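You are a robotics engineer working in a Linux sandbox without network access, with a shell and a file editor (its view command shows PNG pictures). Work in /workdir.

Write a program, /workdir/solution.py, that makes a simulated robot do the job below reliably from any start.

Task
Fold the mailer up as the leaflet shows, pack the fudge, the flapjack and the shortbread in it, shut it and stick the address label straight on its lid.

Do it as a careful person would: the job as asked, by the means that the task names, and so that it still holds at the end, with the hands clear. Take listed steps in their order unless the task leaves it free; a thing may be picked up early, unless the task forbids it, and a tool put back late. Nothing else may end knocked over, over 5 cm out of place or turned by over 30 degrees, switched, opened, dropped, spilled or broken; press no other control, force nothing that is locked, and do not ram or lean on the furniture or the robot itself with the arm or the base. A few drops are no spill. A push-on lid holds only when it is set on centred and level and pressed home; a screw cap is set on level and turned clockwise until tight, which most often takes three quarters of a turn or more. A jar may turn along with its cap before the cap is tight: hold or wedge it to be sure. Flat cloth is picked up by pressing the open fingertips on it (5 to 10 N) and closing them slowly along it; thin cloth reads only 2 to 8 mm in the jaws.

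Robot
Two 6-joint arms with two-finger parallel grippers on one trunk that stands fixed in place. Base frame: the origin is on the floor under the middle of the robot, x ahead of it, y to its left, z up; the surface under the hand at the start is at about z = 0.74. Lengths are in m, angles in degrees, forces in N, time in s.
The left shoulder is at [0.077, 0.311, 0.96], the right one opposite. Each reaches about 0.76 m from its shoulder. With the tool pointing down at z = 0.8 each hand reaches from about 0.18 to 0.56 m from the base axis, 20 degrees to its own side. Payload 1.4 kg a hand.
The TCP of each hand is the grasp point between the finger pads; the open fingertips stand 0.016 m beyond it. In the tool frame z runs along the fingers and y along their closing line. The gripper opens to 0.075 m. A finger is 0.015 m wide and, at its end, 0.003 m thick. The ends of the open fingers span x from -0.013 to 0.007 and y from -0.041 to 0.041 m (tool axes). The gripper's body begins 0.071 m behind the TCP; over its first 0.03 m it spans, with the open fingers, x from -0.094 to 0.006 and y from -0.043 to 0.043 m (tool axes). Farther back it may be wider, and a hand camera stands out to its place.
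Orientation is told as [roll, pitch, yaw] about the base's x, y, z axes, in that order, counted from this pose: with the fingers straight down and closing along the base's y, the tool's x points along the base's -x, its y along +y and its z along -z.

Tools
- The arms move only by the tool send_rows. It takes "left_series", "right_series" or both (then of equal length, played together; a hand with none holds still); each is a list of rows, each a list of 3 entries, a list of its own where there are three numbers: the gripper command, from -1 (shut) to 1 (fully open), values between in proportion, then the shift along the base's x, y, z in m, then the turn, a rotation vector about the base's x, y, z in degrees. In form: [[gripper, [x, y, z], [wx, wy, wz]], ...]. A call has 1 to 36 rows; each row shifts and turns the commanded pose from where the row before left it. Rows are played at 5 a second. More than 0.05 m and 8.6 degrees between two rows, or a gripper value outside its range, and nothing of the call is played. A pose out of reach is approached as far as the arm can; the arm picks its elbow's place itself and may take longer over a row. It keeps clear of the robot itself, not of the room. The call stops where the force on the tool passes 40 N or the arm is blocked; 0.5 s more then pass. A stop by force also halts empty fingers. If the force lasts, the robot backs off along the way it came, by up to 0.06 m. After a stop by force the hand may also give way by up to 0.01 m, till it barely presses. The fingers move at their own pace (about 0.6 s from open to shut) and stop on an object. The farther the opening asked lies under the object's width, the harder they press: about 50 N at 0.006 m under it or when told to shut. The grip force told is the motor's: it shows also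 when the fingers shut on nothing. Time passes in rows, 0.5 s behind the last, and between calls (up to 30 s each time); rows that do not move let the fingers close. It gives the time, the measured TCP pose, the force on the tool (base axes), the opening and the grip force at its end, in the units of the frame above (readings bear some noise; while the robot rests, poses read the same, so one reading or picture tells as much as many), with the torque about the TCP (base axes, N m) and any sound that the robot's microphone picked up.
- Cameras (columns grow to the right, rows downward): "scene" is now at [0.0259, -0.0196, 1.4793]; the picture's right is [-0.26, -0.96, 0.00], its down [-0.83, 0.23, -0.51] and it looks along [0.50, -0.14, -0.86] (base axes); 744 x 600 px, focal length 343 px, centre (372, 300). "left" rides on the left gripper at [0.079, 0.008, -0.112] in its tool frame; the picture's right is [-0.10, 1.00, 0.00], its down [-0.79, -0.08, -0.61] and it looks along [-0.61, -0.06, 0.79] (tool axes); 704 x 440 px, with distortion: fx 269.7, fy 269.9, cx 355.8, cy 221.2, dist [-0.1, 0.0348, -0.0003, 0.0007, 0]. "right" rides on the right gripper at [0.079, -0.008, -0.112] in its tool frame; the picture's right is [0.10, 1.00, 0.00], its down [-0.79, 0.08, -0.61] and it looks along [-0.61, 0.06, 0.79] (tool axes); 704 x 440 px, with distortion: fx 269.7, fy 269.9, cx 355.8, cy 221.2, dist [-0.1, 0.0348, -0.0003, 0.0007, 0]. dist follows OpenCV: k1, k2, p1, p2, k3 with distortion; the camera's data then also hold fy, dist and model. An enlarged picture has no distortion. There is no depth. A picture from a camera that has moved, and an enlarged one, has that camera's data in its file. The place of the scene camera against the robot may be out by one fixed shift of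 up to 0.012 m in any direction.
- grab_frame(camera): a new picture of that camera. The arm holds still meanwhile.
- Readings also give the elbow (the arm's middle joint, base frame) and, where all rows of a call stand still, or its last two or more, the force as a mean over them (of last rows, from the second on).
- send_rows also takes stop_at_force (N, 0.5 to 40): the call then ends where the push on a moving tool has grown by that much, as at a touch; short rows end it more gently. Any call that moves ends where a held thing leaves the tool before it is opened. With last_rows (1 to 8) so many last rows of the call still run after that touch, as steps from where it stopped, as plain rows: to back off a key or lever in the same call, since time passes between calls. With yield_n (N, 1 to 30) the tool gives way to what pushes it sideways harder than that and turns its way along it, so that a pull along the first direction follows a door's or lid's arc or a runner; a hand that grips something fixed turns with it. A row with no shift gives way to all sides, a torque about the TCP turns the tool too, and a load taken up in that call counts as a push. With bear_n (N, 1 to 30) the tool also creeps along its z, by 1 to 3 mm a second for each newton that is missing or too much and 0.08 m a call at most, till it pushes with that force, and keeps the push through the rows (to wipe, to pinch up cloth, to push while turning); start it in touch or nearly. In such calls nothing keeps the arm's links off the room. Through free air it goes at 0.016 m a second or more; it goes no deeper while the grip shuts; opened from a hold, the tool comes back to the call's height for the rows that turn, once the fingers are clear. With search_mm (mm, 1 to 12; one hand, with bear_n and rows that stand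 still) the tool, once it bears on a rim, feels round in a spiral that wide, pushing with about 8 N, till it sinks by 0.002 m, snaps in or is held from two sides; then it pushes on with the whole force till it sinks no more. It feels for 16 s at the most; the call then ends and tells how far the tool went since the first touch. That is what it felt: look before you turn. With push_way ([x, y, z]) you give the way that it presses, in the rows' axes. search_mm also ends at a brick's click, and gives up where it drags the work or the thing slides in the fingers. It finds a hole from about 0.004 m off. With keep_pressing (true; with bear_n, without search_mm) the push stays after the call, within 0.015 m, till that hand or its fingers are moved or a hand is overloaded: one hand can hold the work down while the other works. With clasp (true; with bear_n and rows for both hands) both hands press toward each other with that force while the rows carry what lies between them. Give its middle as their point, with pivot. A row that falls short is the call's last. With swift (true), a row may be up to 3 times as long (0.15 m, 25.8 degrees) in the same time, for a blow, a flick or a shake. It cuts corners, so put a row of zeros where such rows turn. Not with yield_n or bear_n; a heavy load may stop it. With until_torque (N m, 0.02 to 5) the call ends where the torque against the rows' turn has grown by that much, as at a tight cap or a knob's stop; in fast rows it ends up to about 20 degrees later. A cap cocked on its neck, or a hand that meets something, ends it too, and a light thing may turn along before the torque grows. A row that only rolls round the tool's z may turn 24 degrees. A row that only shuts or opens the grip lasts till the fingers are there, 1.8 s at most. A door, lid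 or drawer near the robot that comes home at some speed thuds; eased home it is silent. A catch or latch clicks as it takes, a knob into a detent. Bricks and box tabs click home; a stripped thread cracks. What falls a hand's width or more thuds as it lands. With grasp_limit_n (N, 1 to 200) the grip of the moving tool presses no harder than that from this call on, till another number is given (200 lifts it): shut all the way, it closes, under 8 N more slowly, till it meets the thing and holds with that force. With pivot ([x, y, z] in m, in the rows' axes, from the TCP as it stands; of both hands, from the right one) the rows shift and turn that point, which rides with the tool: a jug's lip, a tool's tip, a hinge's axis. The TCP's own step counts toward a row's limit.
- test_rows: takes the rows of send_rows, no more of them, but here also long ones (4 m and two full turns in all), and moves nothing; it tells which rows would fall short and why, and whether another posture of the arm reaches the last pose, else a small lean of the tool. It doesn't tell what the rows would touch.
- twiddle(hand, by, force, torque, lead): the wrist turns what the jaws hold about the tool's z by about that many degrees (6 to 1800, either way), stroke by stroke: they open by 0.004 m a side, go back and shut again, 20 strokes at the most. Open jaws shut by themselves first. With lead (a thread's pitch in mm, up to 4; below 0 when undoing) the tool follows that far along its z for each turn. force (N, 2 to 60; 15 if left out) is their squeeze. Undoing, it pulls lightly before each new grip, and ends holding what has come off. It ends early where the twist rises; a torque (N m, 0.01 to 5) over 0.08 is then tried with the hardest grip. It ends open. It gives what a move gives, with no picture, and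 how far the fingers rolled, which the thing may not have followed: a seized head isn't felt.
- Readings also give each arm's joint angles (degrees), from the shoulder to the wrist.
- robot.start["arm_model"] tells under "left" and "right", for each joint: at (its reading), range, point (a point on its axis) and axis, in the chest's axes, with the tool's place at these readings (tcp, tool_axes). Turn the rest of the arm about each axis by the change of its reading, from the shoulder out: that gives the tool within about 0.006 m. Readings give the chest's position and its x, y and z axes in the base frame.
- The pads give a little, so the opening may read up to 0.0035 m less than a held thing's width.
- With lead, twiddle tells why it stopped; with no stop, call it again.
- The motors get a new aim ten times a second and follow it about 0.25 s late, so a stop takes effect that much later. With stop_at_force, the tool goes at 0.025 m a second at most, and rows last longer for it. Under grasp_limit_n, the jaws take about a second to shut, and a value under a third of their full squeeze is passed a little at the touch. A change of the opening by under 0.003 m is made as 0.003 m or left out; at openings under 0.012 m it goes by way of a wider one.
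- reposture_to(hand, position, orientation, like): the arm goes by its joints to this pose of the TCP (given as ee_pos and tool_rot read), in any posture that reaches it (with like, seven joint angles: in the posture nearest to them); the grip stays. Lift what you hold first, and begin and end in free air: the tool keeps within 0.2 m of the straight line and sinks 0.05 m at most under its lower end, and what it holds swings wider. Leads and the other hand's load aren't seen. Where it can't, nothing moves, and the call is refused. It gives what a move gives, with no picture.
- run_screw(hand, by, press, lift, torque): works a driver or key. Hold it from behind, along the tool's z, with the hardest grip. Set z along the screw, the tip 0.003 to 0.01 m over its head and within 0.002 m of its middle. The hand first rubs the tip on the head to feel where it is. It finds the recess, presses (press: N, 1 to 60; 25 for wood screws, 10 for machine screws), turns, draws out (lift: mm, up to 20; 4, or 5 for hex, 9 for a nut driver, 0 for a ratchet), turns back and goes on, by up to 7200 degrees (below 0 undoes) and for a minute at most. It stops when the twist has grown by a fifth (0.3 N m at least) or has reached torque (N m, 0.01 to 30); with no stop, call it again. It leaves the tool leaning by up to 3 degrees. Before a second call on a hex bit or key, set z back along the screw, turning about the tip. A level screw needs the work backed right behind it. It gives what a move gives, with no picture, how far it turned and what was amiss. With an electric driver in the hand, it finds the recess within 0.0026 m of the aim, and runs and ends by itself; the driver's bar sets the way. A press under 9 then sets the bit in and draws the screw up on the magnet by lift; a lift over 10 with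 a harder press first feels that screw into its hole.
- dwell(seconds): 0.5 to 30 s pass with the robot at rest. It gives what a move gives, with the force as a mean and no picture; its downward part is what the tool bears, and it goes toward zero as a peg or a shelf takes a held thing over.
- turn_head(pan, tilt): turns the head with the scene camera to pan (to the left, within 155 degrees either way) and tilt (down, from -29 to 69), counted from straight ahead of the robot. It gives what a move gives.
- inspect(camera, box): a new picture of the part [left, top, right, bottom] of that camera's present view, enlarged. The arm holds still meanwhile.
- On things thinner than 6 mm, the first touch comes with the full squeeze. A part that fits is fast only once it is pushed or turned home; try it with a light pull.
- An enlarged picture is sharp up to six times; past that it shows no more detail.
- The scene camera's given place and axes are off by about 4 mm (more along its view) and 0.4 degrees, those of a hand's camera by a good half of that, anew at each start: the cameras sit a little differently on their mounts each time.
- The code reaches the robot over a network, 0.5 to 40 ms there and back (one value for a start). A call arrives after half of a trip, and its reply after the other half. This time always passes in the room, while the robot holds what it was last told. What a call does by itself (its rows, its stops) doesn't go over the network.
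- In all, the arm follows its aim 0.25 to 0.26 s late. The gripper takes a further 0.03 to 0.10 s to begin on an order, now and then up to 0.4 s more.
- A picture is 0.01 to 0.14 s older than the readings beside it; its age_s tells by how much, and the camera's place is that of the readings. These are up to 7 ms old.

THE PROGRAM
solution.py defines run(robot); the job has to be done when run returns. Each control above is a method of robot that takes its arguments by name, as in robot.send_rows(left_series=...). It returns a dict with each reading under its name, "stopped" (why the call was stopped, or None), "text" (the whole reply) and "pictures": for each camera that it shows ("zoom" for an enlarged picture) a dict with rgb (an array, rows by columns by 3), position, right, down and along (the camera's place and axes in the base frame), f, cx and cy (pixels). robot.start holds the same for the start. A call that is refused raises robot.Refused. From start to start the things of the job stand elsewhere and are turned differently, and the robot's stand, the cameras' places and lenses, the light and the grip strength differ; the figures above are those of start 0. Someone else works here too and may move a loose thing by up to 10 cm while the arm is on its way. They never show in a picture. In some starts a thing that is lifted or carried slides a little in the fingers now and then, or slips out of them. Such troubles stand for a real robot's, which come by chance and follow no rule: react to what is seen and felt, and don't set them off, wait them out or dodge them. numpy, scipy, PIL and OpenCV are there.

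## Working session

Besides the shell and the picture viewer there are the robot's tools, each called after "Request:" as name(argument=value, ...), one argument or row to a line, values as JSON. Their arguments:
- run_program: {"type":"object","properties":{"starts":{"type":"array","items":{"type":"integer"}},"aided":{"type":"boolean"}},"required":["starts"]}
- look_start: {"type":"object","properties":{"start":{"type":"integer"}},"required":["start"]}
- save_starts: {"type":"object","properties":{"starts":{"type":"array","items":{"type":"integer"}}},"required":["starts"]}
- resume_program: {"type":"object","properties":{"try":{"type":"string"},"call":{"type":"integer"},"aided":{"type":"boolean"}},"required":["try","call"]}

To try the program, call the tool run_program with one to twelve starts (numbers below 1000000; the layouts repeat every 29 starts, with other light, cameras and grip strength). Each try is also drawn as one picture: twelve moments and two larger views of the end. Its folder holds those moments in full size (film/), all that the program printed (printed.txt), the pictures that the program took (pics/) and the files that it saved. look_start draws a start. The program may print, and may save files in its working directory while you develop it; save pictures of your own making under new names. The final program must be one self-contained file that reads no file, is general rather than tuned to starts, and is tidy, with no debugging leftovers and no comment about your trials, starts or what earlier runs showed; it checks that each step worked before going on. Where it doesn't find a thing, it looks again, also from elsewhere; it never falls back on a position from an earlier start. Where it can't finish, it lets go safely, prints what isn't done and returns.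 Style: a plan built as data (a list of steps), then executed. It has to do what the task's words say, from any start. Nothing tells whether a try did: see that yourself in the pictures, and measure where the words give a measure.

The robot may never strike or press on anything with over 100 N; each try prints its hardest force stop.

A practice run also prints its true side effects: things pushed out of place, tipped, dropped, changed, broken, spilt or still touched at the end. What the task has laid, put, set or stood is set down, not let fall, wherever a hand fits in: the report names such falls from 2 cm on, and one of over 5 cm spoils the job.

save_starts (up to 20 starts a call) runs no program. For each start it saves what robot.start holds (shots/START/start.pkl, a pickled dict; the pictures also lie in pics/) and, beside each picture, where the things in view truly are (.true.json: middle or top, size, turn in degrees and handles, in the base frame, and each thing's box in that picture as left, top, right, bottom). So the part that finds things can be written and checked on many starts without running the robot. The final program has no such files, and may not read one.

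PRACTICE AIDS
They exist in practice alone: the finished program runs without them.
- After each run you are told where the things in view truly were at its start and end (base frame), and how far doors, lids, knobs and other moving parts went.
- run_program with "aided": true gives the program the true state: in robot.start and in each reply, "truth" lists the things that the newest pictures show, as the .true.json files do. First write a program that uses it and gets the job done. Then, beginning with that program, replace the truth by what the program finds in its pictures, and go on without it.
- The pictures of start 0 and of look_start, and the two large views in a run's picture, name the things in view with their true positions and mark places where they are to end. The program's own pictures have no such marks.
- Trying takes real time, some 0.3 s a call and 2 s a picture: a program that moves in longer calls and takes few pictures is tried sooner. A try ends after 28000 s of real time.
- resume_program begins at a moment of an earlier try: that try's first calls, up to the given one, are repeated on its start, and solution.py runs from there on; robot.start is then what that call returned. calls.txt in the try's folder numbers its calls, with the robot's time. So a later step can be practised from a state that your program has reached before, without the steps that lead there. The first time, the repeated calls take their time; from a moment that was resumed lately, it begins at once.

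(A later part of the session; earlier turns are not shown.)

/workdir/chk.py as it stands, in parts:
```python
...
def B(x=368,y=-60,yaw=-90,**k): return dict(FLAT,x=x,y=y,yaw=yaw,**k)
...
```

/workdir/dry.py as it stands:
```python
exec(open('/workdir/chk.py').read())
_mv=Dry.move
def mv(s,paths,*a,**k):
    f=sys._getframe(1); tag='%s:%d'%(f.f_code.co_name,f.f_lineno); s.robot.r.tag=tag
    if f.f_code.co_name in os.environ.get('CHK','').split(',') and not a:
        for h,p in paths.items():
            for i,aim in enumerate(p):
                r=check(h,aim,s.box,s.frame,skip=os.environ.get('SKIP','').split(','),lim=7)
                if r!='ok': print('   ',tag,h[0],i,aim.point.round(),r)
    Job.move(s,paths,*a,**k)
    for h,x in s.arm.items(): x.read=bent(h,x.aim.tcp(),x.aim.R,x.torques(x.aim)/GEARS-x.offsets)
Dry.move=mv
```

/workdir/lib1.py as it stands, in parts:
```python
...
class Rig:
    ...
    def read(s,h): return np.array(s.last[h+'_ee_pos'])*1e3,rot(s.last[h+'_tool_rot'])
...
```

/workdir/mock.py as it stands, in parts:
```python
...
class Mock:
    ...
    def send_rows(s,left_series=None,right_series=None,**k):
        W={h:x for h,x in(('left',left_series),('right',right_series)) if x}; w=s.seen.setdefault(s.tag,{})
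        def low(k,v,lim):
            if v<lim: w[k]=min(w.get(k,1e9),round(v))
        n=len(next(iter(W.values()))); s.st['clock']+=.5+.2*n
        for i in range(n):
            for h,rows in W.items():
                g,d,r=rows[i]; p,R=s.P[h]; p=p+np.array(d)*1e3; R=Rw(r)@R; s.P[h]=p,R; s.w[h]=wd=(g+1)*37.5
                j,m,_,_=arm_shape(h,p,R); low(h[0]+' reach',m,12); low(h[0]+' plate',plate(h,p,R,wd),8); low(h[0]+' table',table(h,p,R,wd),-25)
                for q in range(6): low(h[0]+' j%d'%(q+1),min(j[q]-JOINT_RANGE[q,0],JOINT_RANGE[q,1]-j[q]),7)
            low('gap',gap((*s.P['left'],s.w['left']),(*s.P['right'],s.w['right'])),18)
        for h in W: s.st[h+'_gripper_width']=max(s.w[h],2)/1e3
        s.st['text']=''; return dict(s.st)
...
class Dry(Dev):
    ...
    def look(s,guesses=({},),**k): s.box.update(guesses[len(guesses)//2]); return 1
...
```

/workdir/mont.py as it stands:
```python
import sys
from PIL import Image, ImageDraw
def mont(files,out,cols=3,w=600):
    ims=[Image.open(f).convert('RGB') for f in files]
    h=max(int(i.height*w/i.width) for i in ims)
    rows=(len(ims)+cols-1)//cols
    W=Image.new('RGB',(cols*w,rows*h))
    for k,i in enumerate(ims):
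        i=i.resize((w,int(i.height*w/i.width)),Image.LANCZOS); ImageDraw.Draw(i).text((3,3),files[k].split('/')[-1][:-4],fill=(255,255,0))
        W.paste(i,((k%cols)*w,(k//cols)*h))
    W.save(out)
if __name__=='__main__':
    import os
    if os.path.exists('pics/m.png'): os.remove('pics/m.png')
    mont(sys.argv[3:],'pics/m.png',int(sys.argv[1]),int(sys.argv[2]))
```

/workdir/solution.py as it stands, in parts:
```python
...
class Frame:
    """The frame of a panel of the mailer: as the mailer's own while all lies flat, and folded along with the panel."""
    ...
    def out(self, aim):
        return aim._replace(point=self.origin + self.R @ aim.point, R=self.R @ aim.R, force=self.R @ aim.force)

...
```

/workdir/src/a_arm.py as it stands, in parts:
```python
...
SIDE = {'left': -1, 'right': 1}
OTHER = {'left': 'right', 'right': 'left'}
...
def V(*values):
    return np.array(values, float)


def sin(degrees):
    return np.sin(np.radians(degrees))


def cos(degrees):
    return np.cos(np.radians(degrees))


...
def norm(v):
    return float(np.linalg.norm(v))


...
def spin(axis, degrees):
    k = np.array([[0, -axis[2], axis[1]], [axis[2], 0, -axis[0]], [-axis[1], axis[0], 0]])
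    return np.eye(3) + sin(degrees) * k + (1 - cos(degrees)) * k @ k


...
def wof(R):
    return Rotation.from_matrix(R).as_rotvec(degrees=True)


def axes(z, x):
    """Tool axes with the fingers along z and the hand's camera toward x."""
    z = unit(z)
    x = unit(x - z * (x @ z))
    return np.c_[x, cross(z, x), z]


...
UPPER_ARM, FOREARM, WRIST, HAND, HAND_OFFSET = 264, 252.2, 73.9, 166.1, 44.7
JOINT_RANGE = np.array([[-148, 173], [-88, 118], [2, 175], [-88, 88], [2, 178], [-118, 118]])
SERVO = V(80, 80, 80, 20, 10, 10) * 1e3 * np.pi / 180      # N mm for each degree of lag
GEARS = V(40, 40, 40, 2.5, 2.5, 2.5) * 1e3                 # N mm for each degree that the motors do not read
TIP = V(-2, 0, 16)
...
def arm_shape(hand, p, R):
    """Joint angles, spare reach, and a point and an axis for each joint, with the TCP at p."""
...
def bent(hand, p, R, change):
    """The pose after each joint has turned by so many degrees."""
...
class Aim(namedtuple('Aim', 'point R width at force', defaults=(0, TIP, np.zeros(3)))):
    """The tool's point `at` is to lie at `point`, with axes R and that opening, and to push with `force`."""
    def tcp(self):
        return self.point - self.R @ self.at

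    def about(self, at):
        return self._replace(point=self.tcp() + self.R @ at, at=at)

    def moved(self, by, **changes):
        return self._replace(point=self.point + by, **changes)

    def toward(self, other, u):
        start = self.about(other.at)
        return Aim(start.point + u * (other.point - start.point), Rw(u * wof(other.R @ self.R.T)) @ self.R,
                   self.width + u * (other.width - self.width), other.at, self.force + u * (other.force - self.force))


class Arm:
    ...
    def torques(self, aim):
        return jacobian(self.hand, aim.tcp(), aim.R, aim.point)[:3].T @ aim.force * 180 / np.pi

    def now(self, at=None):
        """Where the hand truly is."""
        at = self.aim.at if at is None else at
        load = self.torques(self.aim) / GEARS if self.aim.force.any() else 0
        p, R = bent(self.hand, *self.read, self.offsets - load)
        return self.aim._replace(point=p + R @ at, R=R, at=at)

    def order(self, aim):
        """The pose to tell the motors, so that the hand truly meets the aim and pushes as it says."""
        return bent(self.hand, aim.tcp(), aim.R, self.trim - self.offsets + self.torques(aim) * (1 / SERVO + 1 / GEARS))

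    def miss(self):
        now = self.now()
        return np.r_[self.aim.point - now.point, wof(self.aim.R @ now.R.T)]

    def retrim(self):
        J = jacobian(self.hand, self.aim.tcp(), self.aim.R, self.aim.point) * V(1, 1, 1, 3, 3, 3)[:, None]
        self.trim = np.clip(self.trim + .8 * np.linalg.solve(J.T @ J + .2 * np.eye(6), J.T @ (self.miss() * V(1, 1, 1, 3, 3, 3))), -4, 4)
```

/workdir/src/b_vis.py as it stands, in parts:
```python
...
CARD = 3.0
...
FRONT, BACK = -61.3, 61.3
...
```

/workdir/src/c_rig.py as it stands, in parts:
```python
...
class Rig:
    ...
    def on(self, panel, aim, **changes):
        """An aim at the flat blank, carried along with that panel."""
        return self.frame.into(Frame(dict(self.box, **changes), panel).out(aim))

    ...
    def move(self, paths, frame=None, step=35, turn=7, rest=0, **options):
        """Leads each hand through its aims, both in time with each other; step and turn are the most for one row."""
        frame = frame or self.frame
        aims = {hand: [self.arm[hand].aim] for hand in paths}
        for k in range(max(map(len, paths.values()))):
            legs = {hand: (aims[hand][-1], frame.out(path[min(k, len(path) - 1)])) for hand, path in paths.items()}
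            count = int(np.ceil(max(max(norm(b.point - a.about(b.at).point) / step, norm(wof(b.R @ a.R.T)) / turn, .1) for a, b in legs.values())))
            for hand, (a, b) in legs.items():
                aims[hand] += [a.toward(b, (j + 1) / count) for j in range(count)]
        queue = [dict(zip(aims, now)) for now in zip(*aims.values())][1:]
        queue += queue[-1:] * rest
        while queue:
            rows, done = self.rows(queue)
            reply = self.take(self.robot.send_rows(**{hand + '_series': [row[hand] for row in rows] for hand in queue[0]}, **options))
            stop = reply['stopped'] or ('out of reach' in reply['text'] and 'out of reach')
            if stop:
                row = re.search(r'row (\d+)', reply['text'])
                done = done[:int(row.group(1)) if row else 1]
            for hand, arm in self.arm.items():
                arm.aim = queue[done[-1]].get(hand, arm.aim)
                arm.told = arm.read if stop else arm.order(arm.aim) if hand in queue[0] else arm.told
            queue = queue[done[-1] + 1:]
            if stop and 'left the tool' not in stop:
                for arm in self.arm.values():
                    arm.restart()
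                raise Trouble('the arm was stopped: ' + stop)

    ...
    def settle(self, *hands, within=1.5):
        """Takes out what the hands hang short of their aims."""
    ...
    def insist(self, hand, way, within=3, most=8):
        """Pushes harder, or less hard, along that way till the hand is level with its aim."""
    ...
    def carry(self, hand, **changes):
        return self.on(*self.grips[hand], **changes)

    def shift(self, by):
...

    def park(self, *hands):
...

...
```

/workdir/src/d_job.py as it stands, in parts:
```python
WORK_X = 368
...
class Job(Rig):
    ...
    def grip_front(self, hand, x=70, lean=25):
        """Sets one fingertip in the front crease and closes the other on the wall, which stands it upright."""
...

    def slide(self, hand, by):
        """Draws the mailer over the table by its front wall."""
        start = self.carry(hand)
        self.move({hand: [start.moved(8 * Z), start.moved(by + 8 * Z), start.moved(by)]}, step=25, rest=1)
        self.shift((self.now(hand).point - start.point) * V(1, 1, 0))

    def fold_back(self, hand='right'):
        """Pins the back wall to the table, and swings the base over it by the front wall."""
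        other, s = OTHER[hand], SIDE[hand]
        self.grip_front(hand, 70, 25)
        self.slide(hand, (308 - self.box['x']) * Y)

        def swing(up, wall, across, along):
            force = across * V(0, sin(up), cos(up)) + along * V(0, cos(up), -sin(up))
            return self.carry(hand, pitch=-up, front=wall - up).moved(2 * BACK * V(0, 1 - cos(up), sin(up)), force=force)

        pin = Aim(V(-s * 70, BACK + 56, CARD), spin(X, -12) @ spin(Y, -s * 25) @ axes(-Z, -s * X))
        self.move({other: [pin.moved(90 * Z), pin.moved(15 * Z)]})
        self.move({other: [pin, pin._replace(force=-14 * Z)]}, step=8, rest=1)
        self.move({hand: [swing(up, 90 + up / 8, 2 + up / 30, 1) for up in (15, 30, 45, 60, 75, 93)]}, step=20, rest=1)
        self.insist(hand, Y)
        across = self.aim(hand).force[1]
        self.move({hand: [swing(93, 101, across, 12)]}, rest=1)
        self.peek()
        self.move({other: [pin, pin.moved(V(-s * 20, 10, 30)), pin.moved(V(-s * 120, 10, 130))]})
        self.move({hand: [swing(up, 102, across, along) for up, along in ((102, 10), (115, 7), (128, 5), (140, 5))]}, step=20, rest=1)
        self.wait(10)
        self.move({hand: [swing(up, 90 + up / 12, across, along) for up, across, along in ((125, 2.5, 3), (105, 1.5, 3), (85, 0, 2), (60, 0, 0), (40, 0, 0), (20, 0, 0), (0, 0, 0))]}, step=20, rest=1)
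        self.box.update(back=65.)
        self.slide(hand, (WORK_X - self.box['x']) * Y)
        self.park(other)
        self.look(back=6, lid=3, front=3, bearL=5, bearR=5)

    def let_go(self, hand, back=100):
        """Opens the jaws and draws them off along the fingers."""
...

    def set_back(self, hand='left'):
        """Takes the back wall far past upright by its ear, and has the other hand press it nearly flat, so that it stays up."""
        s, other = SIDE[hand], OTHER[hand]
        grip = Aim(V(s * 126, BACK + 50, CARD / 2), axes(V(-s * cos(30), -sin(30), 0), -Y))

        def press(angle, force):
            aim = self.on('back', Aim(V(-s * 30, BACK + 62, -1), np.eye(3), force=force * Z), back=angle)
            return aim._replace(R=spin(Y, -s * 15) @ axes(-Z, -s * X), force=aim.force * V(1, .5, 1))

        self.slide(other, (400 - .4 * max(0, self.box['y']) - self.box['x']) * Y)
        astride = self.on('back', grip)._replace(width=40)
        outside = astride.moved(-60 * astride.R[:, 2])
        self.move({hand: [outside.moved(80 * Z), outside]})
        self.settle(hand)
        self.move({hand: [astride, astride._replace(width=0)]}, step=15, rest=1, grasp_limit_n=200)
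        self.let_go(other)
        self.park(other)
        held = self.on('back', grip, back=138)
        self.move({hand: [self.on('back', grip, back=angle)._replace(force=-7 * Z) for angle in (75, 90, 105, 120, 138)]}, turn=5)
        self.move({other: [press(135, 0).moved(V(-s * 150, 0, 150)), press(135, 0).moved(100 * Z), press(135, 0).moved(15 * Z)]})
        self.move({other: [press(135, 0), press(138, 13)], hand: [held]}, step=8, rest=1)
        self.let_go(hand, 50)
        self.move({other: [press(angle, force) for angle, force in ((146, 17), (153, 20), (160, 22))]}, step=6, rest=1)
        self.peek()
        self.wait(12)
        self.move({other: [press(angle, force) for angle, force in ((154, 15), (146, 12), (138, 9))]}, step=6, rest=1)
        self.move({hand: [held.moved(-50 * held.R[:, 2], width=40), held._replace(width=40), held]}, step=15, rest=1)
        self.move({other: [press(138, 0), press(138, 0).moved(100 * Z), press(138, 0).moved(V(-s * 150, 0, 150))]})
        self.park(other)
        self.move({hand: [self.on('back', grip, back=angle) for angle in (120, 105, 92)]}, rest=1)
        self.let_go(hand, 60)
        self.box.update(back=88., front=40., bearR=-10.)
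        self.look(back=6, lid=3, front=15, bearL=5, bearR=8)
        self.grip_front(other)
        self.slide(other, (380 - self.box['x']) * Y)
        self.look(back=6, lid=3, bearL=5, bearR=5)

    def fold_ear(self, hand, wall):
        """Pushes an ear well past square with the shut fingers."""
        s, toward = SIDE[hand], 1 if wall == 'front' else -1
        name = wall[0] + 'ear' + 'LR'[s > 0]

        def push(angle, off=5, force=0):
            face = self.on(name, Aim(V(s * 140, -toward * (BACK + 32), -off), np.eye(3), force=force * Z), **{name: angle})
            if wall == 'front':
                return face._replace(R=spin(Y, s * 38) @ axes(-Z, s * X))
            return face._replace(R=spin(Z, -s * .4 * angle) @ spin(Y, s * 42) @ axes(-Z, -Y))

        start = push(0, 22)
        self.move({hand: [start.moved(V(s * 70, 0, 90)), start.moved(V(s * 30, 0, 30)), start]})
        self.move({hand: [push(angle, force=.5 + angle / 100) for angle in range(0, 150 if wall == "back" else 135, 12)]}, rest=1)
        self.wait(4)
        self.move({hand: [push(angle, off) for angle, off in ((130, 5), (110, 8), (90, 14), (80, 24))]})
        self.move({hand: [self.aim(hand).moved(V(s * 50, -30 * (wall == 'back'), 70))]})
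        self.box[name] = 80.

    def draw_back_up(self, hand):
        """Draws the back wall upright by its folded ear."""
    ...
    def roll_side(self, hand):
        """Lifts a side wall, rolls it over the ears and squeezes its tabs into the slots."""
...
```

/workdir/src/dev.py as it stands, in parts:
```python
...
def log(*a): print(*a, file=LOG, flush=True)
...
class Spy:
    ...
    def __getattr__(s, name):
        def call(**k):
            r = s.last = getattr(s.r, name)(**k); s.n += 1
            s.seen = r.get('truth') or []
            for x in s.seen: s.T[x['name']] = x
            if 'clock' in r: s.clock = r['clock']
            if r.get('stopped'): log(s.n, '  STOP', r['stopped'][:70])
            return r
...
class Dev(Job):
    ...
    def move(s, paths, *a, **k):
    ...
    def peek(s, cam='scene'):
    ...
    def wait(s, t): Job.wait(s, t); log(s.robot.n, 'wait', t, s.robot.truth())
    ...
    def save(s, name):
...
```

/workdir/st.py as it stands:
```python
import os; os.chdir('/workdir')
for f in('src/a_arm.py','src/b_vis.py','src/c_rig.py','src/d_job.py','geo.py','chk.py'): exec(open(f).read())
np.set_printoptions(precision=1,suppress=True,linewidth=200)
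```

```bash
cd /workdir; python3 - <<'E'
import re
s=open('src/d_job.py').read()
a=s.index("    def set_back("); b=s.index("    def fold_ear(")
s=s[:a]+'''    def set_back(self, hand='left'):
        """Bends the back wall nearly flat onto the base by its ear, so that it stays upright afterwards."""
        s, other = SIDE[hand], OTHER[hand]
        ear = 'bear' + 'LR'[s > 0]
        grip = Aim(V(s * 130, BACK + 44, CARD / 2), axes(V(-s * cos(55), -sin(55), 0), Y))

        def bend(wall, kink=0, force=0):
            return self.on(ear, grip, back=wall, **{ear: -kink}).about(TIP - 20 * Z)._replace(force=-force * Z)

        astride = bend(self.box['back'])._replace(width=40)
        self.move({hand: [astride.moved(-110 * astride.R[:, 2]), astride.moved(-45 * astride.R[:, 2])]})
        self.settle(hand)
        self.move({hand: [astride, astride._replace(width=0)]}, step=15, rest=1, grasp_limit_n=200)
        self.let_go(other)
        self.park(other)
        arc = (80, 0, 4), (100, 0, 6), (120, 0, 8), (138, 8, 12), (147, 22, 16), (155, 40, 19)
        self.move({hand: [bend(*each) for each in arc]}, turn=5, rest=1)
        self.peek()
        self.insist(hand, -Z, 2, 6)
        self.wait(5)
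        self.wait(5)
        self.peek()
        self.move({hand: [bend(wall, kink, force / 2) for wall, kink, force in arc[-2:1:-1]] + [bend(105), bend(90)]}, turn=5, rest=1)
        self.peek()
        self.let_go(hand, 60)
        self.box.update(back=88., front=40., bearR=-10.)
        self.look(back=6, lid=3, front=15, bearL=5, bearR=8)

'''+s[b:]
open('src/d_job.py','w').write(s)
s=open('src/dev.py').read()
s=s.replace("            if r.get('stopped')","            if 'click' in r.get('text','') or 'thud' in r.get('text',''): log(s.n,'  SOUND',[l for l in r['text'].split('\\n') if 'click' in l or 'thud' in l],[k for k in r if 'ound' in k or 'hear' in k])\n            if r.get('stopped')")
open('src/dev.py','w').write(s)
E
cat > e.py <<'E'
def main(g):
    g.set_back(); g.save('back2')
E
./mk 032 back; python3 mock.py -138 -60 0; grep -l -i "click" runs/042*/*.txt; ls runs/042*; tail -5 runs/042*/calls.txt | cut -c1-300
```

```text
resume 032_start11 68
y0 -138.0 23s
   set_back:768 {'l j4': -14, 'l reach': 9}
   set_back:770 {'l j6': 3}
   let_go:754 {'l j6': -1}
   let_go:755 {'l j6': 1}
   set_back:774 {'l j6': -1}
   set_back:780 {'l j6': -2}
y0 -60.0 23s
   set_back:768 {'l j4': -16, 'l reach': 11}
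y0 0.0 23s
   set_back:768 {'l j4': -19, 'l reach': 7}
y0 None 23s
   set_back:768 {'l j4': -8, 'l j6': 7}
   set_back:770 {'l j6': 2}
   let_go:754 {'l j6': -2}
   let_go:755 {'l j6': 0}
   set_back:774 {'l j6': -2}
   set_back:780 {'l j6': -3}
calls.txt
film
film.png
log.txt
pics
printed.txt
solution.py
state_back2.pkl
state_ears.pkl
127 221.4 s send_rows
128 222.7 s send_rows
129 223.8 s send_rows
130 224.9 s send_rows
131 225.0 s inspect
```

```bash
cd /workdir; cat > t6.py <<'E'
exec(open('st.py').read())
for h in SIDE:
    p=V(380,-SIDE[h]*150,850);R=spin(Y,10)@spin(X,20)@axes(-Z,V(-1,.4,0))
    j=arm_shape(h,p,R)[0]
    print(h,j,[ (arm_shape(h,*bent(h,p,R,e*2))[0]-j).round(1)[k]/2 for k,e in enumerate(np.eye(6))])
E
python3 t6.py
```

```text
left [ 29.9  51.3  67.2  80.1 102.4   8.4] [np.float64(-1.0), np.float64(1.0), np.float64(1.0), np.float64(1.0), np.float64(1.0), np.float64(-1.0)]
right [11.3 35.9 93.6 56.3 68.4 33.8] [np.float64(1.0), np.float64(1.0), np.float64(1.0), np.float64(1.0), np.float64(-1.0), np.float64(1.0)]
```

```bash
cd /workdir; python3 - <<'E'
s=open('src/a_arm.py').read()
s=s.replace('''    def miss(self):''','''    def between(self, a, b, u):
        """The aim part of the way from a to b. Wide turns go as the joints would, which keeps the wrist in its range."""
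        aim, s = a.toward(b, u), SIDE[self.hand]
        if u < 1 and norm(wof(b.R @ a.R.T)) > 35:
            change = arm_shape(self.hand, b.tcp(), b.R)[0] - arm_shape(self.hand, a.tcp(), a.R)[0]
            return aim._replace(R=bent(self.hand, a.tcp(), a.R, u * change * V(s, 1, 1, 1, -s, s))[1])
        return aim

    def miss(self):''')
open('src/a_arm.py','w').write(s)
s=open('src/c_rig.py').read()
s=s.replace("aims[hand] += [a.toward(b, (j + 1) / count) for j in range(count)]","aims[hand] += [self.arm[hand].between(a, b, (j + 1) / count) for j in range(count)]")
open('src/c_rig.py','w').write(s)
s=open('src/d_job.py').read()
s=s.replace('''    def slide(self, hand, by):
        """Draws the mailer over the table by its front wall."""
        start = self.carry(hand)
        self.move({hand: [start.moved(8 * Z), start.moved(by + 8 * Z), start.moved(by)]}, step=25, rest=1)
        self.shift((self.now(hand).point - start.point) * V(1, 1, 0))
''','''    def slide(self, hand, **place):
        """Draws the mailer over the table by the wall in that hand."""
        start, end = self.carry(hand), self.carry(hand, **place)
        self.move({hand: [start.moved(8 * Z), end.moved(8 * Z), end]}, step=25, turn=4, rest=1)
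        self.box.update(place)
        self.shift((self.now(hand).point - self.aim(hand).point) * V(1, 1, 0))
''')
s=s.replace("self.slide(hand, (308 - self.box['x']) * Y)","self.slide(hand, x=308)").replace("self.slide(hand, (WORK_X - self.box['x']) * Y)","self.slide(hand, x=WORK_X)")
s=s.replace("""        astride = bend(self.box['back'])._replace(width=40)
""","""        self.slide(other, x=390, yaw=-90 + .07 * self.box['y'])
        astride = bend(self.box['back'])._replace(width=40)
""")
s=s.replace("astride.moved(-110 * astride.R[:, 2]), ","astride.moved(V(s * 90, 0, 70)), ")
open('src/d_job.py','w').write(s)
E
./mk 032 back; python3 mock.py -138 -60 0
```

```text
resume 032_start11 68
y0 -138.0 24s
   set_back:778 {'l j4': -19, 'l reach': -46}
   set_back:780 {'l reach': -41, 'l j4': -9}
   set_back:784 {'l reach': -15, 'l j4': -2}
y0 -60.0 24s
   set_back:778 {'l j4': -14, 'l reach': -2}
   set_back:780 {'l reach': 4, 'l j4': -5}
y0 0.0 24s
   set_back:778 {'l j4': -7}
   set_back:780 {'l j4': 5}
y0 None 24s
   set_back:778 {'l j4': -20, 'l reach': -26}
   set_back:780 {'l reach': -21, 'l j4': -10}
   set_back:784 {'l reach': 6, 'l j4': 6}
```

```bash
cd /workdir; sed -n '776,785p' solution.py | cut -c1-170; cat > t6.py <<'E'
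exec(open('st.py').read())
for x0 in (370,390):
 for y0,yaw in((-138,-100),(-138,-90),(-100,-97),(-100,-90),(-60,-90),(0,-90),(0,-85)):
    o=[]
    for a,e,wd,back in((65,0,40,45),(65,0,3,0),(90,0,3,0),(120,0,3,0),(138,-8,3,0),(155,-45,3,0)):
        b=B(x=x0,y=y0,yaw=yaw,back=a,front=41,bearL=e,bearR=e); F=Frame(b)
        A=Frame(b,'bearL').out(Aim(V(-130,BACK+44,1.5),axes(V(cos(55),-sin(55),0),Y),wd)); A=A.moved(-back*A.R[:,2])
        j,m,_,_=arm_shape('left',A.tcp(),A.R); o.append('%4.0f %s'%(m,j[[3,5]].round().astype(int)))
    print(x0,y0,yaw,*o)
E
python3 t6.py
```

```text
        self.slide(other, x=390, yaw=-90 + .07 * self.box['y'])
        astride = bend(self.box['back'])._replace(width=40)
        self.move({hand: [astride.moved(V(s * 90, 0, 70)), astride.moved(-45 * astride.R[:, 2])]})
        self.settle(hand)
        self.move({hand: [astride, astride._replace(width=0)]}, step=15, rest=1, grasp_limit_n=200)
        self.let_go(other)
        self.park(other)
        arc = (80, 0, 4), (100, 0, 6), (120, 0, 8), (138, 8, 12), (147, 22, 16), (155, 40, 19)
        self.move({hand: [bend(*each) for each in arc]}, turn=5, rest=1)
        self.peek()
370 -138 -100  -25 [ 99 100]  -10 [ 93 104]   92 [ 34 107]  207 [-20 106]  238 [-41  95]  210 [-20  59]
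370 -138 -90   39 [ 70 111]   51 [ 60 115]  148 [ 18 119]  252 [-31 117]  278 [-51 104]  239 [-24  69]
370 -100 -97    1 [97 98]   17 [ 80 102]  119 [ 30 105]  236 [-23 105]  267 [-45  93]  240 [-24  58]
370 -100 -90   45 [ 72 105]   58 [ 62 110]  159 [ 19 113]  269 [-32 113]  296 [-53 100]  261 [-27  65]
370 -60 -90   47 [75 99]   63 [ 64 104]  165 [ 22 107]  281 [-31 107]  311 [-54  95]  282 [-29  61]
370 0 -90   46 [80 91]   64 [69 94]  167 [28 96]  288 [-26  96]  322 [-51  86]  303 [-30  53]
370 0 -85   75 [71 95]   92 [61 99]  195 [ 21 101]  314 [-34 102]  345 [-59  92]  321 [-33  58]
390 -138 -100  -44 [99 99]  -29 [ 94 103]   73 [ 39 105]  189 [-16 105]  220 [-37  94]  193 [-17  58]
390 -138 -90   19 [ 77 110]   31 [ 66 114]  129 [ 21 118]  235 [-28 116]  261 [-48 103]  223 [-22  67]
390 -100 -97  -19 [101  98]   -3 [ 95 101]   99 [ 35 104]  217 [-20 104]  248 [-41  92]  223 [-21  57]
390 -100 -90   25 [ 79 105]   38 [ 68 109]  139 [ 23 112]  250 [-29 111]  278 [-50  99]  245 [-25  64]
390 -60 -90   27 [81 99]   43 [ 70 103]  145 [ 25 106]  261 [-28 106]  292 [-50  95]  264 [-27  59]
390 0 -90   26 [86 91]   44 [75 94]  147 [31 95]  268 [-23  96]  302 [-47  86]  284 [-28  52]
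390 0 -85   55 [76 95]   72 [65 99]  175 [ 24 101]  294 [-30 102]  325 [-55  91]  302 [-31  57]
```

```bash
cd /workdir; python3 - <<'E'
s=open('src/a_arm.py').read()
old=s[s.index("    def order(self, aim):"):s.index("    def between(")]
s=s.replace(old,'''    def order(self, aim):
        """The pose to tell the motors, so that the hand truly meets the aim and pushes as it says; the wrist may give up a few degrees."""
        s = SIDE[self.hand]
        p, R = bent(self.hand, aim.tcp(), aim.R, self.trim - self.offsets + self.torques(aim) * (1 / SERVO + 1 / GEARS))
        for _ in range(3):
            joints = arm_shape(self.hand, p, R)[0]
            over = np.clip(np.clip(joints, *JOINT_RANGE.T) - joints, -4, 4) * V(0, 0, 0, 1, -s, s)
            if over.any():
                eased = bent(self.hand, p, R, over)[1]
                p, R = p + (R - eased) @ aim.at, eased
        return p, R

''')
s=s.replace("[-88, 88], [2, 178], [-118, 118]]","[-87, 87], [3, 177], [-117, 117]]")
open('src/a_arm.py','w').write(s)
s=open('src/d_job.py').read()
s=s.replace("self.slide(other, x=390, yaw=-90 + .07 * self.box['y'])","self.slide(other, x=375, yaw=-90)").replace("bend(self.box['back'])._replace(width=40)","bend(self.box['back'] + 7)._replace(width=40)")
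open('src/d_job.py','w').write(s)
E
sed -i "s/JOINT_RANGE\[q,1\]-j\[q\]),7)/JOINT_RANGE[q,1]-j[q]),3)/" mock.py
./mk 032 back; python3 mock.py -138 -60 0
```

```text
resume 032_start11 68
y0 -138.0 24s
   set_back:788 {'l j6': 0}
   let_go:771 {'l j6': 0}
   let_go:772 {'l j6': 1}
   set_back:792 {'l j6': 0}
   set_back:798 {'l j6': 0}
y0 -60.0 24s
y0 0.0 24s
y0 None 24s
   set_back:792 {'l j6': 3}
   set_back:798 {'l j6': 3}
```

Request:
resume_program(
  try="032_start11",
  call=68,
  aided=true,
)

```text
start 11: the program ran to its end; ended at 143 s after 20 calls; force stops 0; side effects: none; picture: runs/043_start11/film.png
truly, at the start (base frame, m): mailer middle [0.342, -0.106, 0.741], turned -85.0 degrees; fudge middle [0.335, 0.254, 0.756], turned -86.0 degrees; mailer inside top [0.346, -0.106, 0.743], turned -85.0 degrees; flapjack middle [0.422, 0.264, 0.756], turned -83.0 degrees; shortbread middle [0.508, 0.275, 0.756], turned -80.0 degrees; address label middle [0.362, -0.491, 0.815], turned -59.0 degrees; orange t-shirt middle [0.321, 0.461, 0.751], its own corners (two of the hem, then the upper outer ends) [[0.44, 0.485, 0.753], [0.438, 0.42, 0.749], [0.352, 0.391, 0.749], [0.353, 0.534, 0.751]], the middle of its top edge [0.446, 0.464, 0.748], 27% lying open; mailer front wall middle [0.246, -0.114, 0.741], turned to 0.0 degrees (shut 90.0, open 0.0); mailer right front ear middle [0.257, -0.236, 0.741], turned to -0.0 degrees (shut 90.0, open 0.0); mailer right outer wall middle [0.352, -0.239, 0.741], turned to 0.0 degrees (shut 90.0, open 0.0); mailer right wall top middle [0.355, -0.277, 0.741], turned to 0.0 degrees (shut 90.0, open 0.0); mailer back wall middle [0.438, -0.099, 0.741], turned to -0.0 degrees (shut 90.0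, open 0.0); mailer right back ear middle [0.446, -0.221, 0.741], turned to 0.0 degrees (shut 90.0, open 0.0); mailer right inner wall middle [0.358, -0.314, 0.741], turned to 0.0 degrees (shut 90.0, open 0.0); mailer left front ear middle [0.237, 0.008, 0.741], turned to -0.0 degrees (shut 90.0, open 0.0); mailer left outer wall middle [0.331, 0.026, 0.741], turned to 0.0 degrees (shut 90.0, open 0.0)
truly, at the end (base frame, m): mailer middle [0.387, -0.099, 0.741], turned -92.0 degrees; fudge middle [0.335, 0.254, 0.756], turned -86.0 degrees; mailer inside top [0.391, -0.1, 0.743], turned -92.0 degrees; flapjack middle [0.422, 0.264, 0.756], turned -83.0 degrees; shortbread middle [0.508, 0.275, 0.756], turned -80.0 degrees; address label middle [0.362, -0.491, 0.815], turned -59.0 degrees; mailer left lid wing middle [0.45, 0.011, 0.871], turned to 1.1 degrees (shut 90.0, open 0.0); mailer left back ear middle [0.456, 0.021, 0.775], turned to -6.9 degrees (shut 90.0, open 0.0); mailer left wall top middle [0.393, 0.071, 0.742], turned to 1.1 degrees (shut 90.0, open 0.0); mailer left inner wall middle [0.394, 0.109, 0.743], turned to 0.1 degrees (shut 90.0, open 0.0); mailer left outer wall middle [0.392, 0.034, 0.742], turned to 0.5 degrees (shut 90.0, open 0.0); mailer left front ear middle [0.304, 0.026, 0.762], turned to 0.8 degrees (shut 90.0, open 0.0); mailer lid middle [0.447, -0.101, 0.87], turned to 0.6 degrees (shut 90.0, open 0.0); mailer back wall middle [0.448, -0.101, 0.776], turned to 90.6 degrees (shut 90.0, open 0.0); mailer tuck flap middle [0.445, -0.101, 0.961], turned to 0.2 degrees (shut 90.0, open 0.0); home bakes board middle [0.422, 0.264, 0.744], turned -83.0 degrees
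truly, parts that move: mailer front wall turns from 90 (shut) to 0 (open) degrees: 0 at the start, 0 to 87.9 on the way, 38.5 at the end; mailer right front ear turns from 90 (shut) to 0 (open) degrees: -0 at the start, -0 to -0 on the way, 0 at the end; mailer right outer wall turns from 90 (shut) to 0 (open) degrees: 0 at the start, 0 to 0.8 on the way, 0.8 at the end; mailer right wall top turns from 90 (shut) to 0 (open) degrees: 0 at the start, 0 to 0.1 on the way, 0.1 at the end; mailer back wall turns from 90 (shut) to 0 (open) degrees: -0 at the start, -0 to 151.7 on the way, 90.6 at the end; mailer right back ear turns from 90 (shut) to 0 (open) degrees: 0 at the start, 0 to 0.2 on the way, 0.2 at the end; mailer right inner wall turns from 90 (shut) to 0 (open) degrees: 0 at the start, 0 to 0.1 on the way, 0.1 at the end; mailer left front ear turns from 90 (shut) to 0 (open) degrees: -0 at the start, -0 to 0.8 on the way, 0.8 at the end
```

```bash
cd /workdir; ./lg 40 200
```

```text
/workdir/runs/043_start11
69 105s slide:737 r [-1.2  5.8  4.5][0.8 0.5 0.5] F[ 1 -1  2] w2.1/53 M(389 -97 4|-90 t2) front=85 back=64
70 110s set_back:786 l [ 0.5 -1.   2.3][-0.1  0.3 -0.1] F[-2 -6  1] w40.3/0 M(390 -97 4|-90 t2) front=85
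71 111s settle:544 l [0.5 1.3 1.1][-0.1  0.2 -0.2] F[ 0 -3  0] w40.3/0 M(390 -97 4|-90 t2) front=85
72 112s settle:544 l [ 0.2 -1.  -3.7][-0.4  0.   0.3] F[ 1  2 -1] w40.3/0 M(390 -97 4|-90 t2) front=85
73 113s settle:544 l [-0.6 -0.7 -2.3][ 0.1 -0.2 -0.2] F[ 0 -1  0] w40.3/0 M(390 -97 4|-90 t2) front=85
74 115s set_back:788 l [-1.3  2.1  4.9][ 0.5 -0.4  0.1] F[0 0 2] w2.1/53 M(391 -97 3|-90 t2) front=85 back=73
75 116s let_go:771 r [ 0.6 -0.6  1. ][0.  0.3 0.1] F[ 0 -2  1] w30.4/0 M(393 -99 4|-89 t3) front=64 back=74
76 117s let_go:772 r [ 1.5 -1.8 -1.9][-0.4 -0.4  0.3] F[-2 -1 -5] w30.2/0 M(395 -100 2|-88 t1) bearL=-2 back=72 front=41
78 125s set_back:792 l [-0.2  3.6  3. ][-0.9 -4.4  2.5] F[-2  0 15] w2.9/53 M(395 -98 1|-89 t0) bearL=-35 back=149 front=40
79   zoom M(395 -99 1|-89 t0) bearL=-35 back=149 front=40
80 126s insist:555 l [-0.7  1.5  1.7][-0.4 -3.7  2.1] F[-2  0 17] w2.3/53 M(395 -99 4|-89 t2) bearL=-38 outerL=2 back=151 front=40
81 wait 5 M(395 -99 7|-89 t4) bearL=-40 outerL=4 back=152 front=40
82 wait 5 M(394 -99 7|-89 t4) bearL=-40 outerL=4 back=152 front=39
83   zoom M(394 -99 7|-89 t4) bearL=-40 outerL=4 back=152 front=39
84 141s set_back:798 l [-0.3  2.1  1.9][ 1.1  0.5 -0.3] F[-1 -4  2] w2.1/53 M(387 -100 5|-92 t3) bearL=2 outerL=2 back=91 front=38
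85   zoom M(387 -100 5|-92 t3) bearL=2 outerL=2 back=91 front=38
86 142s let_go:771 l [0.9 1.8 3.7][ 0.9 -0.2 -0.4] F[ 0 -2  1] w29.9/0 M(387 -99 0|-92 t0) bearL=-7 back=91 front=38
87 143s let_go:772 l [ 0.3 -0.7 -3.1][ 0.2  0.1 -0.3] F[ 1  4 -4] w29.9/0 M(387 -99 0|-92 t0) bearL=-7 back=91
88   zoom M(387 -99 0|-92 t0) bearL=-7 back=91
   fit (379.7 -104.0|-92.2) front=38 back=91 fearR=-3 bearR=-23 bearL=-7 q0.63 
== saved back2 at call 88 143s
088_zoom.png 102_zoom.png 107_zoom.png 109_zoom.png 112_zoom.png 
```

```bash
cd /workdir; python3 - <<'E'
s=open('src/d_job.py').read()
s=s.replace("arc = (80, 0, 4), (100, 0, 6), (120, 0, 8), (138, 8, 12), (147, 22, 16), (155, 40, 19)","arc = (80, 0, 4), (100, 0, 6), (120, 0, 8), (138, 14, 12), (147, 34, 16), (155, 54, 19)")
s=s.replace("[bend(105), bend(90)]","[bend(105, -12), bend(90, -12), bend(90)]")
s=s.replace("self.box.update(back=88., front=40., bearR=-10.)","self.box.update(back=90., front=40., bearR=-25.)")
s=s.replace("""        start = push(0, 22)
""","""        first = int(min(self.box[name], 0))
        start = push(first, 22)
""").replace("for angle in range(0, 150 if wall == \"back\" else 135, 12)]","for angle in np.linspace(first, 144 if wall == 'back' else 134, 13)]")
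open('src/d_job.py','w').write(s)
E
cat > e.py <<'E'
def main(g):
    g.set_back(); g.save('back2')
    g.grip_front('right'); g.slide('right',x=380,yaw=-90); g.look(back=6)
    g.fold_ear('left','back'); g.peek(); g.draw_back_up('left'); g.fold_ear('left','front'); g.park('left')
    g.look(back=6); g.save('ears')
    g.roll_side('left'); g.park('left'); g.peek(); g.save('left')
E
./mk 032 back; python3 mock.py -138 0
```

```text
resume 032_start11 68
y0 -138.0 85s
   set_back:788 {'l j6': 0}
   let_go:771 {'l j6': 0}
   let_go:772 {'l j6': 1}
   set_back:792 {'l j6': 0}
   set_back:798 {'l j6': -5}
   roll_side:856 {'gap': 17}
y0 0.0 86s
   roll_side:856 {'gap': 12}
   roll_side:858 {'gap': 15}
y0 None 86s
   set_back:792 {'l j6': 3}
   set_back:798 {'l j6': 0}
   roll_side:856 {'gap': 15}
   roll_side:858 {'gap': 18}
```

```bash
cd /workdir; sed -i 's/\[bend(105, -12), bend(90, -12), bend(90)\]/[bend(105), bend(90)]/' src/d_job.py; ./mk 032 back
```

```text
resume 032_start11 68
```

Request:
resume_program(
  try="032_start11",
  call=68,
  aided=true,
)

```text
start 11: the program ran to its end; ended at 216 s after 62 calls; force stops 0; side effects: bakes box front is still touched; picture: runs/044_start11/film.png
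truly, at the start (base frame, m): mailer middle [0.342, -0.106, 0.741], turned -85.0 degrees; fudge middle [0.335, 0.254, 0.756], turned -86.0 degrees; mailer inside top [0.346, -0.106, 0.743], turned -85.0 degrees; flapjack middle [0.422, 0.264, 0.756], turned -83.0 degrees; shortbread middle [0.508, 0.275, 0.756], turned -80.0 degrees; address label middle [0.362, -0.491, 0.815], turned -59.0 degrees; orange t-shirt middle [0.321, 0.461, 0.751], its own corners (two of the hem, then the upper outer ends) [[0.44, 0.485, 0.753], [0.438, 0.42, 0.749], [0.352, 0.391, 0.749], [0.353, 0.534, 0.751]], the middle of its top edge [0.446, 0.464, 0.748], 27% lying open; mailer front wall middle [0.246, -0.114, 0.741], turned to 0.0 degrees (shut 90.0, open 0.0); mailer right front ear middle [0.257, -0.236, 0.741], turned to -0.0 degrees (shut 90.0, open 0.0); mailer right outer wall middle [0.352, -0.239, 0.741], turned to 0.0 degrees (shut 90.0, open 0.0); mailer right wall top middle [0.355, -0.277, 0.741], turned to 0.0 degrees (shut 90.0, open 0.0); mailer back wall middle [0.438, -0.099, 0.741], turned to -0.0 degrees (shut 90.0, open 0.0); mailer right back ear middle [0.446, -0.221, 0.741], turned to 0.0 degrees (shut 90.0, open 0.0); mailer right inner wall middle [0.358, -0.314, 0.741], turned to 0.0 degrees (shut 90.0, open 0.0); mailer left front ear middle [0.237, 0.008, 0.741], turned to -0.0 degrees (shut 90.0, open 0.0); mailer left outer wall middle [0.331, 0.026, 0.741], turned to 0.0 degrees (shut 90.0, open 0.0)
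truly, at the end (base frame, m): mailer middle [0.398, -0.096, 0.742], turned -92.0 degrees; fudge middle [0.335, 0.254, 0.756], turned -86.0 degrees; mailer inside top [0.402, -0.096, 0.743], turned -92.0 degrees; flapjack middle [0.422, 0.264, 0.756], turned -83.0 degrees; shortbread middle [0.508, 0.275, 0.756], turned -80.0 degrees; address label middle [0.362, -0.491, 0.815], turned -59.0 degrees; mailer right front ear middle [0.332, -0.217, 0.775], turned to 0.1 degrees (shut 90.0, open 0.0); mailer front wall middle [0.336, -0.094, 0.776], turned to 89.1 degrees (shut 90.0, open 0.0); mailer right outer wall middle [0.394, -0.229, 0.742], turned to 0.4 degrees (shut 90.0, open 0.0); mailer right wall top middle [0.393, -0.267, 0.742], turned to 1.2 degrees (shut 90.0, open 0.0); mailer right back ear middle [0.469, -0.218, 0.774], turned to -22.8 degrees (shut 90.0, open 0.0); mailer right inner wall middle [0.392, -0.304, 0.743], turned to 0.2 degrees (shut 90.0, open 0.0); mailer back wall middle [0.462, -0.098, 0.776], turned to 86.0 degrees (shut 90.0, open 0.0); mailer right lid wing middle [0.465, -0.211, 0.871], turned to 0.2 degrees (shut 90.0, open 0.0); mailer left front ear middle [0.366, 0.0, 0.775], turned to 89.6 degrees (shut 90.0, open 0.0); mailer left inner wall middle [0.4, -0.004, 0.778], turned to 101.9 degrees (shut 90.0, open 0.0)
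truly, parts that move: mailer front wall turns from 90 (shut) to 0 (open) degrees: 0 at the start, 0 to 90.9 on the way, 89.1 at the end; mailer right front ear turns from 90 (shut) to 0 (open) degrees: -0 at the start, -0 to 0.2 on the way, 0.1 at the end; mailer right outer wall turns from 90 (shut) to 0 (open) degrees: 0 at the start, 0 to 2.3 on the way, 0.4 at the end; mailer right wall top turns from 90 (shut) to 0 (open) degrees: 0 at the start, 0 to 1.7 on the way, 1.2 at the end; mailer back wall turns from 90 (shut) to 0 (open) degrees: -0 at the start, -0 to 152.2 on the way, 86 at the end; mailer right back ear turns from 90 (shut) to 0 (open) degrees: 0 at the start, -23.5 to 0.2 on the way, -22.8 at the end; mailer right inner wall turns from 90 (shut) to 0 (open) degrees: 0 at the start, 0 to 0.2 on the way, 0.2 at the end; mailer left front ear turns from 90 (shut) to 0 (open) degrees: -0 at the start, -0 to 139.5 on the way, 89.6 at the end
```

```bash
cd /workdir; ./lg 58 220
```

```text
/workdir/runs/044_start11
78 125s set_back:792 l [2.8 6.1 1.7][ 0.1 -4.1  2.2] F[-2  1 16] w2.1/53 M(391 -102 1|-91 t0) bearL=-48 back=150 front=40
79   zoom M(391 -102 1|-91 t0) bearL=-48 back=150 front=40
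80 wait 5 M(389 -101 1|-93 t0) bearL=-50 back=152 front=40
81 wait 5 M(388 -100 1|-93 t0) bearL=-50 back=152 front=40
82   zoom M(388 -100 1|-93 t0) bearL=-50 back=152 front=40
83 142s set_back:798 l [-2.3  1.5  1.6][0.9 0.3 0.1] F[-1 -8  2] w2.1/53 M(389 -102 10|-91 t4) outerL=2 topL=2 back=91 front=40
84   zoom M(389 -102 10|-91 t4) outerL=2 topL=2 back=91 front=40
85 143s let_go:771 l [-1.6  0.9  1.8][ 1.1  0.4 -0. ] F[ 0  0 -1] w29.9/0 M(389 -100 0|-90 t0) bearL=-9 back=91 front=39
86 144s let_go:772 l [-1.  -0.5 -2.2][0.4 0.1 0. ] F[ 1  3 -4] w29.9/0 M(389 -100 0|-90 t0) bearL=-9 back=91
87   zoom M(389 -100 0|-90 t0) bearL=-9 back=91
   fit (381.9 -104.8|-90.5) front=39 back=91 fearR=-3 bearR=-24 bearL=-9 q0.65 
== saved back2 at call 87 144s
88 147s grip_front:725 r [1.3 1.5 3.4][ 0.3 -0.4 -0.3] F[ 0 -3  3] w74.9/0 M(389 -100 0|-90 t0) bearL=-9 front=39
89 150s grip_front:726 r [-4.2  5.4  5.3][1.3 0.9 0.2] F[-1 -3  2] w2.3/33 M(395 -95 0|-90 t0) front=91 bearL=-9
90 151s grip_front:732 r [-2.4  1.6  0.4][-0.2  0.8  0.3] F[1 2 1] w2.3/33 M(397 -94 1|-90 t0) front=90 bearL=-9
91 152s slide:737 r [-3.6  7.9  5.1][1.3 1.2 0.1] F[1 0 3] w2.3/33 M(395 -93 3|-90 t2) front=86 bearL=-9
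92   zoom M(395 -93 3|-90 t2) front=86 bearL=-9
   fit (387.8 -97.9|-90.6) front=90 back=83 fearR=-3 bearR=-24 bearL=-9 q0.62 
93 157s fold_ear:817 l [-0.6 -0.5  4.3][ 0.1 -0.3 -0.2] F[-2 -7  1] w0.0/41 M(394 -93 3|-90 t2) bearL=-9 front=86 bearR=-24
94 160s fold_ear:818 l [0.2 5.1 7.8][ 0.7 -1.   0.1] F[-1 -1  1] w0.0/41 M(394 -94 3|-90 t2) bearL=142 front=86 back=79
95 wait 4 M(394 -94 3|-90 t2) bearL=142 back=79 front=86
96 167s fold_ear:820 l [-0.2  1.8  2.3][ 0.6 -0.   0.2] F[-1 -3  0] w0.0/40 M(394 -94 3|-90 t2) bearL=82 front=86
97 168s fold_ear:821 l [0.  3.8 0.7][ 0.5 -0.  -0.1] F[ 1  2 -3] w0.0/41 M(394 -94 3|-90 t2) front=86 bearL=82
98   zoom M(394 -94 3|-90 t2) front=86 bearL=82
99 170s draw_back_up:828 l [-2.  -0.1  3.2][-0.  -0.2  0.1] F[-1 -2  2] w42.1/0 M(394 -94 3|-90 t2) bearL=82 front=86 back=79
100 171s draw_back_up:829 l [-0.9  0.6  3.9][ 0.2 -0.6 -0.4] F[-3 -2  1] w2.1/53 M(395 -92 3|-90 t2) bearL=89 front=86 back=79
101 174s draw_back_up:830 l [4.8 3.  8.8][-0.4 -1.4 -0.1] F[-1 -1  5] w2.1/53 M(398 -97 4|-90 t2) bearL=90 front=89 back=92
102 174s draw_back_up:831 l [1.4 2.2 4.4][ 0.8 -0.9 -0.2] F[-1 -2  0] w2.1/53 M(397 -95 3|-90 t1) bearL=89 front=86 back=88
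103 176s let_go:771 l [1.1 1.6 4.7][ 0.4 -0.6  0.1] F[-2 -2 -1] w30.2/0 M(396 -94 2|-90 t1) bearL=82 front=86 back=88
104 177s let_go:772 l [0.2 2.8 0.1][-0.1 -0.1 -0.1] F[ 5  4 -2] w30.2/0 M(396 -94 2|-90 t1) front=86 bearL=82 back~87
105 181s fold_ear:817 l [-1.9 -1.   2.2][ 0.1 -0.2 -0.2] F[-2 -3  4] w0.0/41 M(396 -94 2|-90 t1) front=86 bearL=82 bearR=-23
106 184s fold_ear:818 l [ 0.  -7.   3.2][-1.3 -0.6 -0.9] F[-3 -1  1] w0.0/41 M(397 -95 2|-91 t1) fearL=140 bearL=82 front=86 back=88
107 wait 4 M(397 -95 2|-91 t1) fearL=139 bearL=82 front=86 back=88
108 190s fold_ear:820 l [-0.2  0.8 -0.5][ 0.1 -0.  -0.2] F[ 2  5 -1] w0.0/40 M(397 -95 2|-91 t1) fearL=80 bearL=82 front=86
109 191s fold_ear:821 l [-3.4 -0.3 -1.5][-0.  -0.1 -0.1] F[ 2  2 -2] w0.0/41 M(397 -95 2|-91 t1) front=86 fearL=80 bearL=82
111   zoom M(397 -95 2|-91 t1) front=86 bearR=-23 back=88 fearL=80
   fit (390.0 -99.2|-91.1) front=90 back=87 fearR=-3 bearR=-24 fearL=80 bearL=80 q0.63 
== saved ears at call 111 194s
112 196s roll_side:842 r [4.2 2.6 0.9][ 0.8 -1.8 -0.3] F[ 0 -3  3] w2.3/33 l [-1.2  0.3  2.8][0.1 0.1 0. ] F[ 3 -7  1] w0.0/41 M(399 -95 10|-91 t4) front=89 outerR=2 topR=2 bearR=-23 back=88
113 198s roll_side:843 l [-4.4  3.3  1.9][0.3 0.4 0.6] F[-3  2  1] w0.0/41 M(399 -96 9|-91 t4) front=89 outerR=2 topR=2 bearR=-23
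114   zoom M(399 -96 9|-91 t4) front=89 outerR=2 topR=2 bearR=-23
115 199s roll_side:845 l [-4.5  3.4 -3.1][0.4 0.8 0.6] F[-3  8 -6] w0.0/41 r [0.  3.2 2.6][0.7 0.7 0.3] F[ 3 -4  0] w2.3/32 M(399 -90 2|-91 t1) innerL=8 topL=9 front=88 outerL=17 fearL=80 bearR=-23
116 203s roll_side:853 l [ 4.6 -7.5 -6.3][-1.2 -0.5 -1. ] F[-2 -1  3] w63.7/0 r [-1.9  1.9  2. ][0.4 0.6 0.1] F[2 0 1] w2.3/34 M(399 -89 1|-91 t1) fearL=90 innerL=14 topL=92 outerL=90 bearL=90 front=88 back=85
117   zoom M(399 -89 1|-91 t1) fearL=90 innerL=14 topL=92 outerL=90 bearL=90 front=88 back=85
118   STOP stopped in row 5 (left hand): the held thing left the tool; the comman
118 205s roll_side:856 l [-6.7 -7.6  3. ][-1.9  1.2 -0.4] F[0 0 1] w39.0/0 r [1.1 0.4 0.8][0.1 0.1 0.2] F[0 0 0] w2.3/33 M(397 -91 1|-91 t0) fearL=90 topL=97 innerL=37 outerL=88 bearL=89 front=89 back=86
119   zoom M(397 -91 1|-91 t0) fearL=90 topL=97 innerL=37 outerL=88 bearL=89 front=89 back=86
120 207s roll_side:858 l [  3.8 -11.7  -0.5][-2.8 -0.7  0. ] F[-6  1  7] w22.9/20 M(397 -95 0|-91 t0) fearL=90 innerL=71 outerL=90 topL=92 bearL=90 front=89 back=86
121   zoom M(397 -95 0|-91 t0) fearL=90 innerL=71 outerL=90 topL=92 bearL=90 front=89 back=86
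122 209s roll_side:860 l [  3.7 -10.3  -0.9][-2.7 -1.  -0.6] F[-13  -7   7] w8.6/52 M(397 -96 1|-91 t0) fearL=90 innerL=108 outerL=90 topL=73 bearL=90 front=89 back=86
123   zoom M(397 -96 1|-91 t0) fearL=90 innerL=108 outerL=90 topL=73 bearL=90 front=89 back=86
124 210s roll_side:862 l [ 2.4 -8.  -1.2][-2.5 -0.7 -0.5] F[-2 -1 13] w8.6/53 r [4.5 0.7 0.4][ 0.1 -0.6 -0.2] F[2 0 0] w2.3/33 M(397 -96 0|-92 t0) fearL=90 innerL=107 outerL=90 topL=73 bearL=90 front=89 back=86
125 211s roll_side:863 l [ 1.6 -7.8 -0.7][-2.5 -0.7 -0.4] F[-4 -5  2] w8.6/53 M(397 -96 0|-92 t0) fearL=90 innerL=107 outerL=90 topL=73 bearL=90 front=89 back=86
126 212s let_go:771 l [ 3.8 -3.6 -0.4][-1.5 -1.1 -0.4] F[ 0 -1  1] w30.4/0 M(398 -96 0|-92 t0) fearL=90 innerL=103 outerL=90 topL=76 bearL=90 front=89 back=86
127 214s let_go:772 l [ 4.1 -1.1 -6.9][-0.9 -1.  -0. ] F[ 2  2 -2] w30.4/0 M(398 -96 1|-92 t0) topL=77 fearL=90 front=89 innerL=102 outerL=90 bearL=90
128   zoom M(398 -96 1|-92 t0) topL=77 fearL=90 front=89 innerL=102 outerL=90 bearL=90
130   zoom M(398 -96 1|-92 t0) front=89 bearR=-23 back=86 fearL=90 innerL=102
== saved left at call 130 216s
088_zoom.png 102_zoom.png 106_zoom.png 108_zoom.png 112_zoom.png 118_zoom.png 125_zoom.png 140_zoom.png 144_zoom.png 147_zoom.png 149_zoom.png 152_zoom.png 154_zoom.png 159_zoom.png 161_zoom.png 
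```

```bash
cd /workdir; d=runs/044_start11/pics; python3 mont.py 2 520 $d/144_zoom.png $d/149_zoom.png $d/152_zoom.png $d/161_zoom.png
```

```text
(no output)
```

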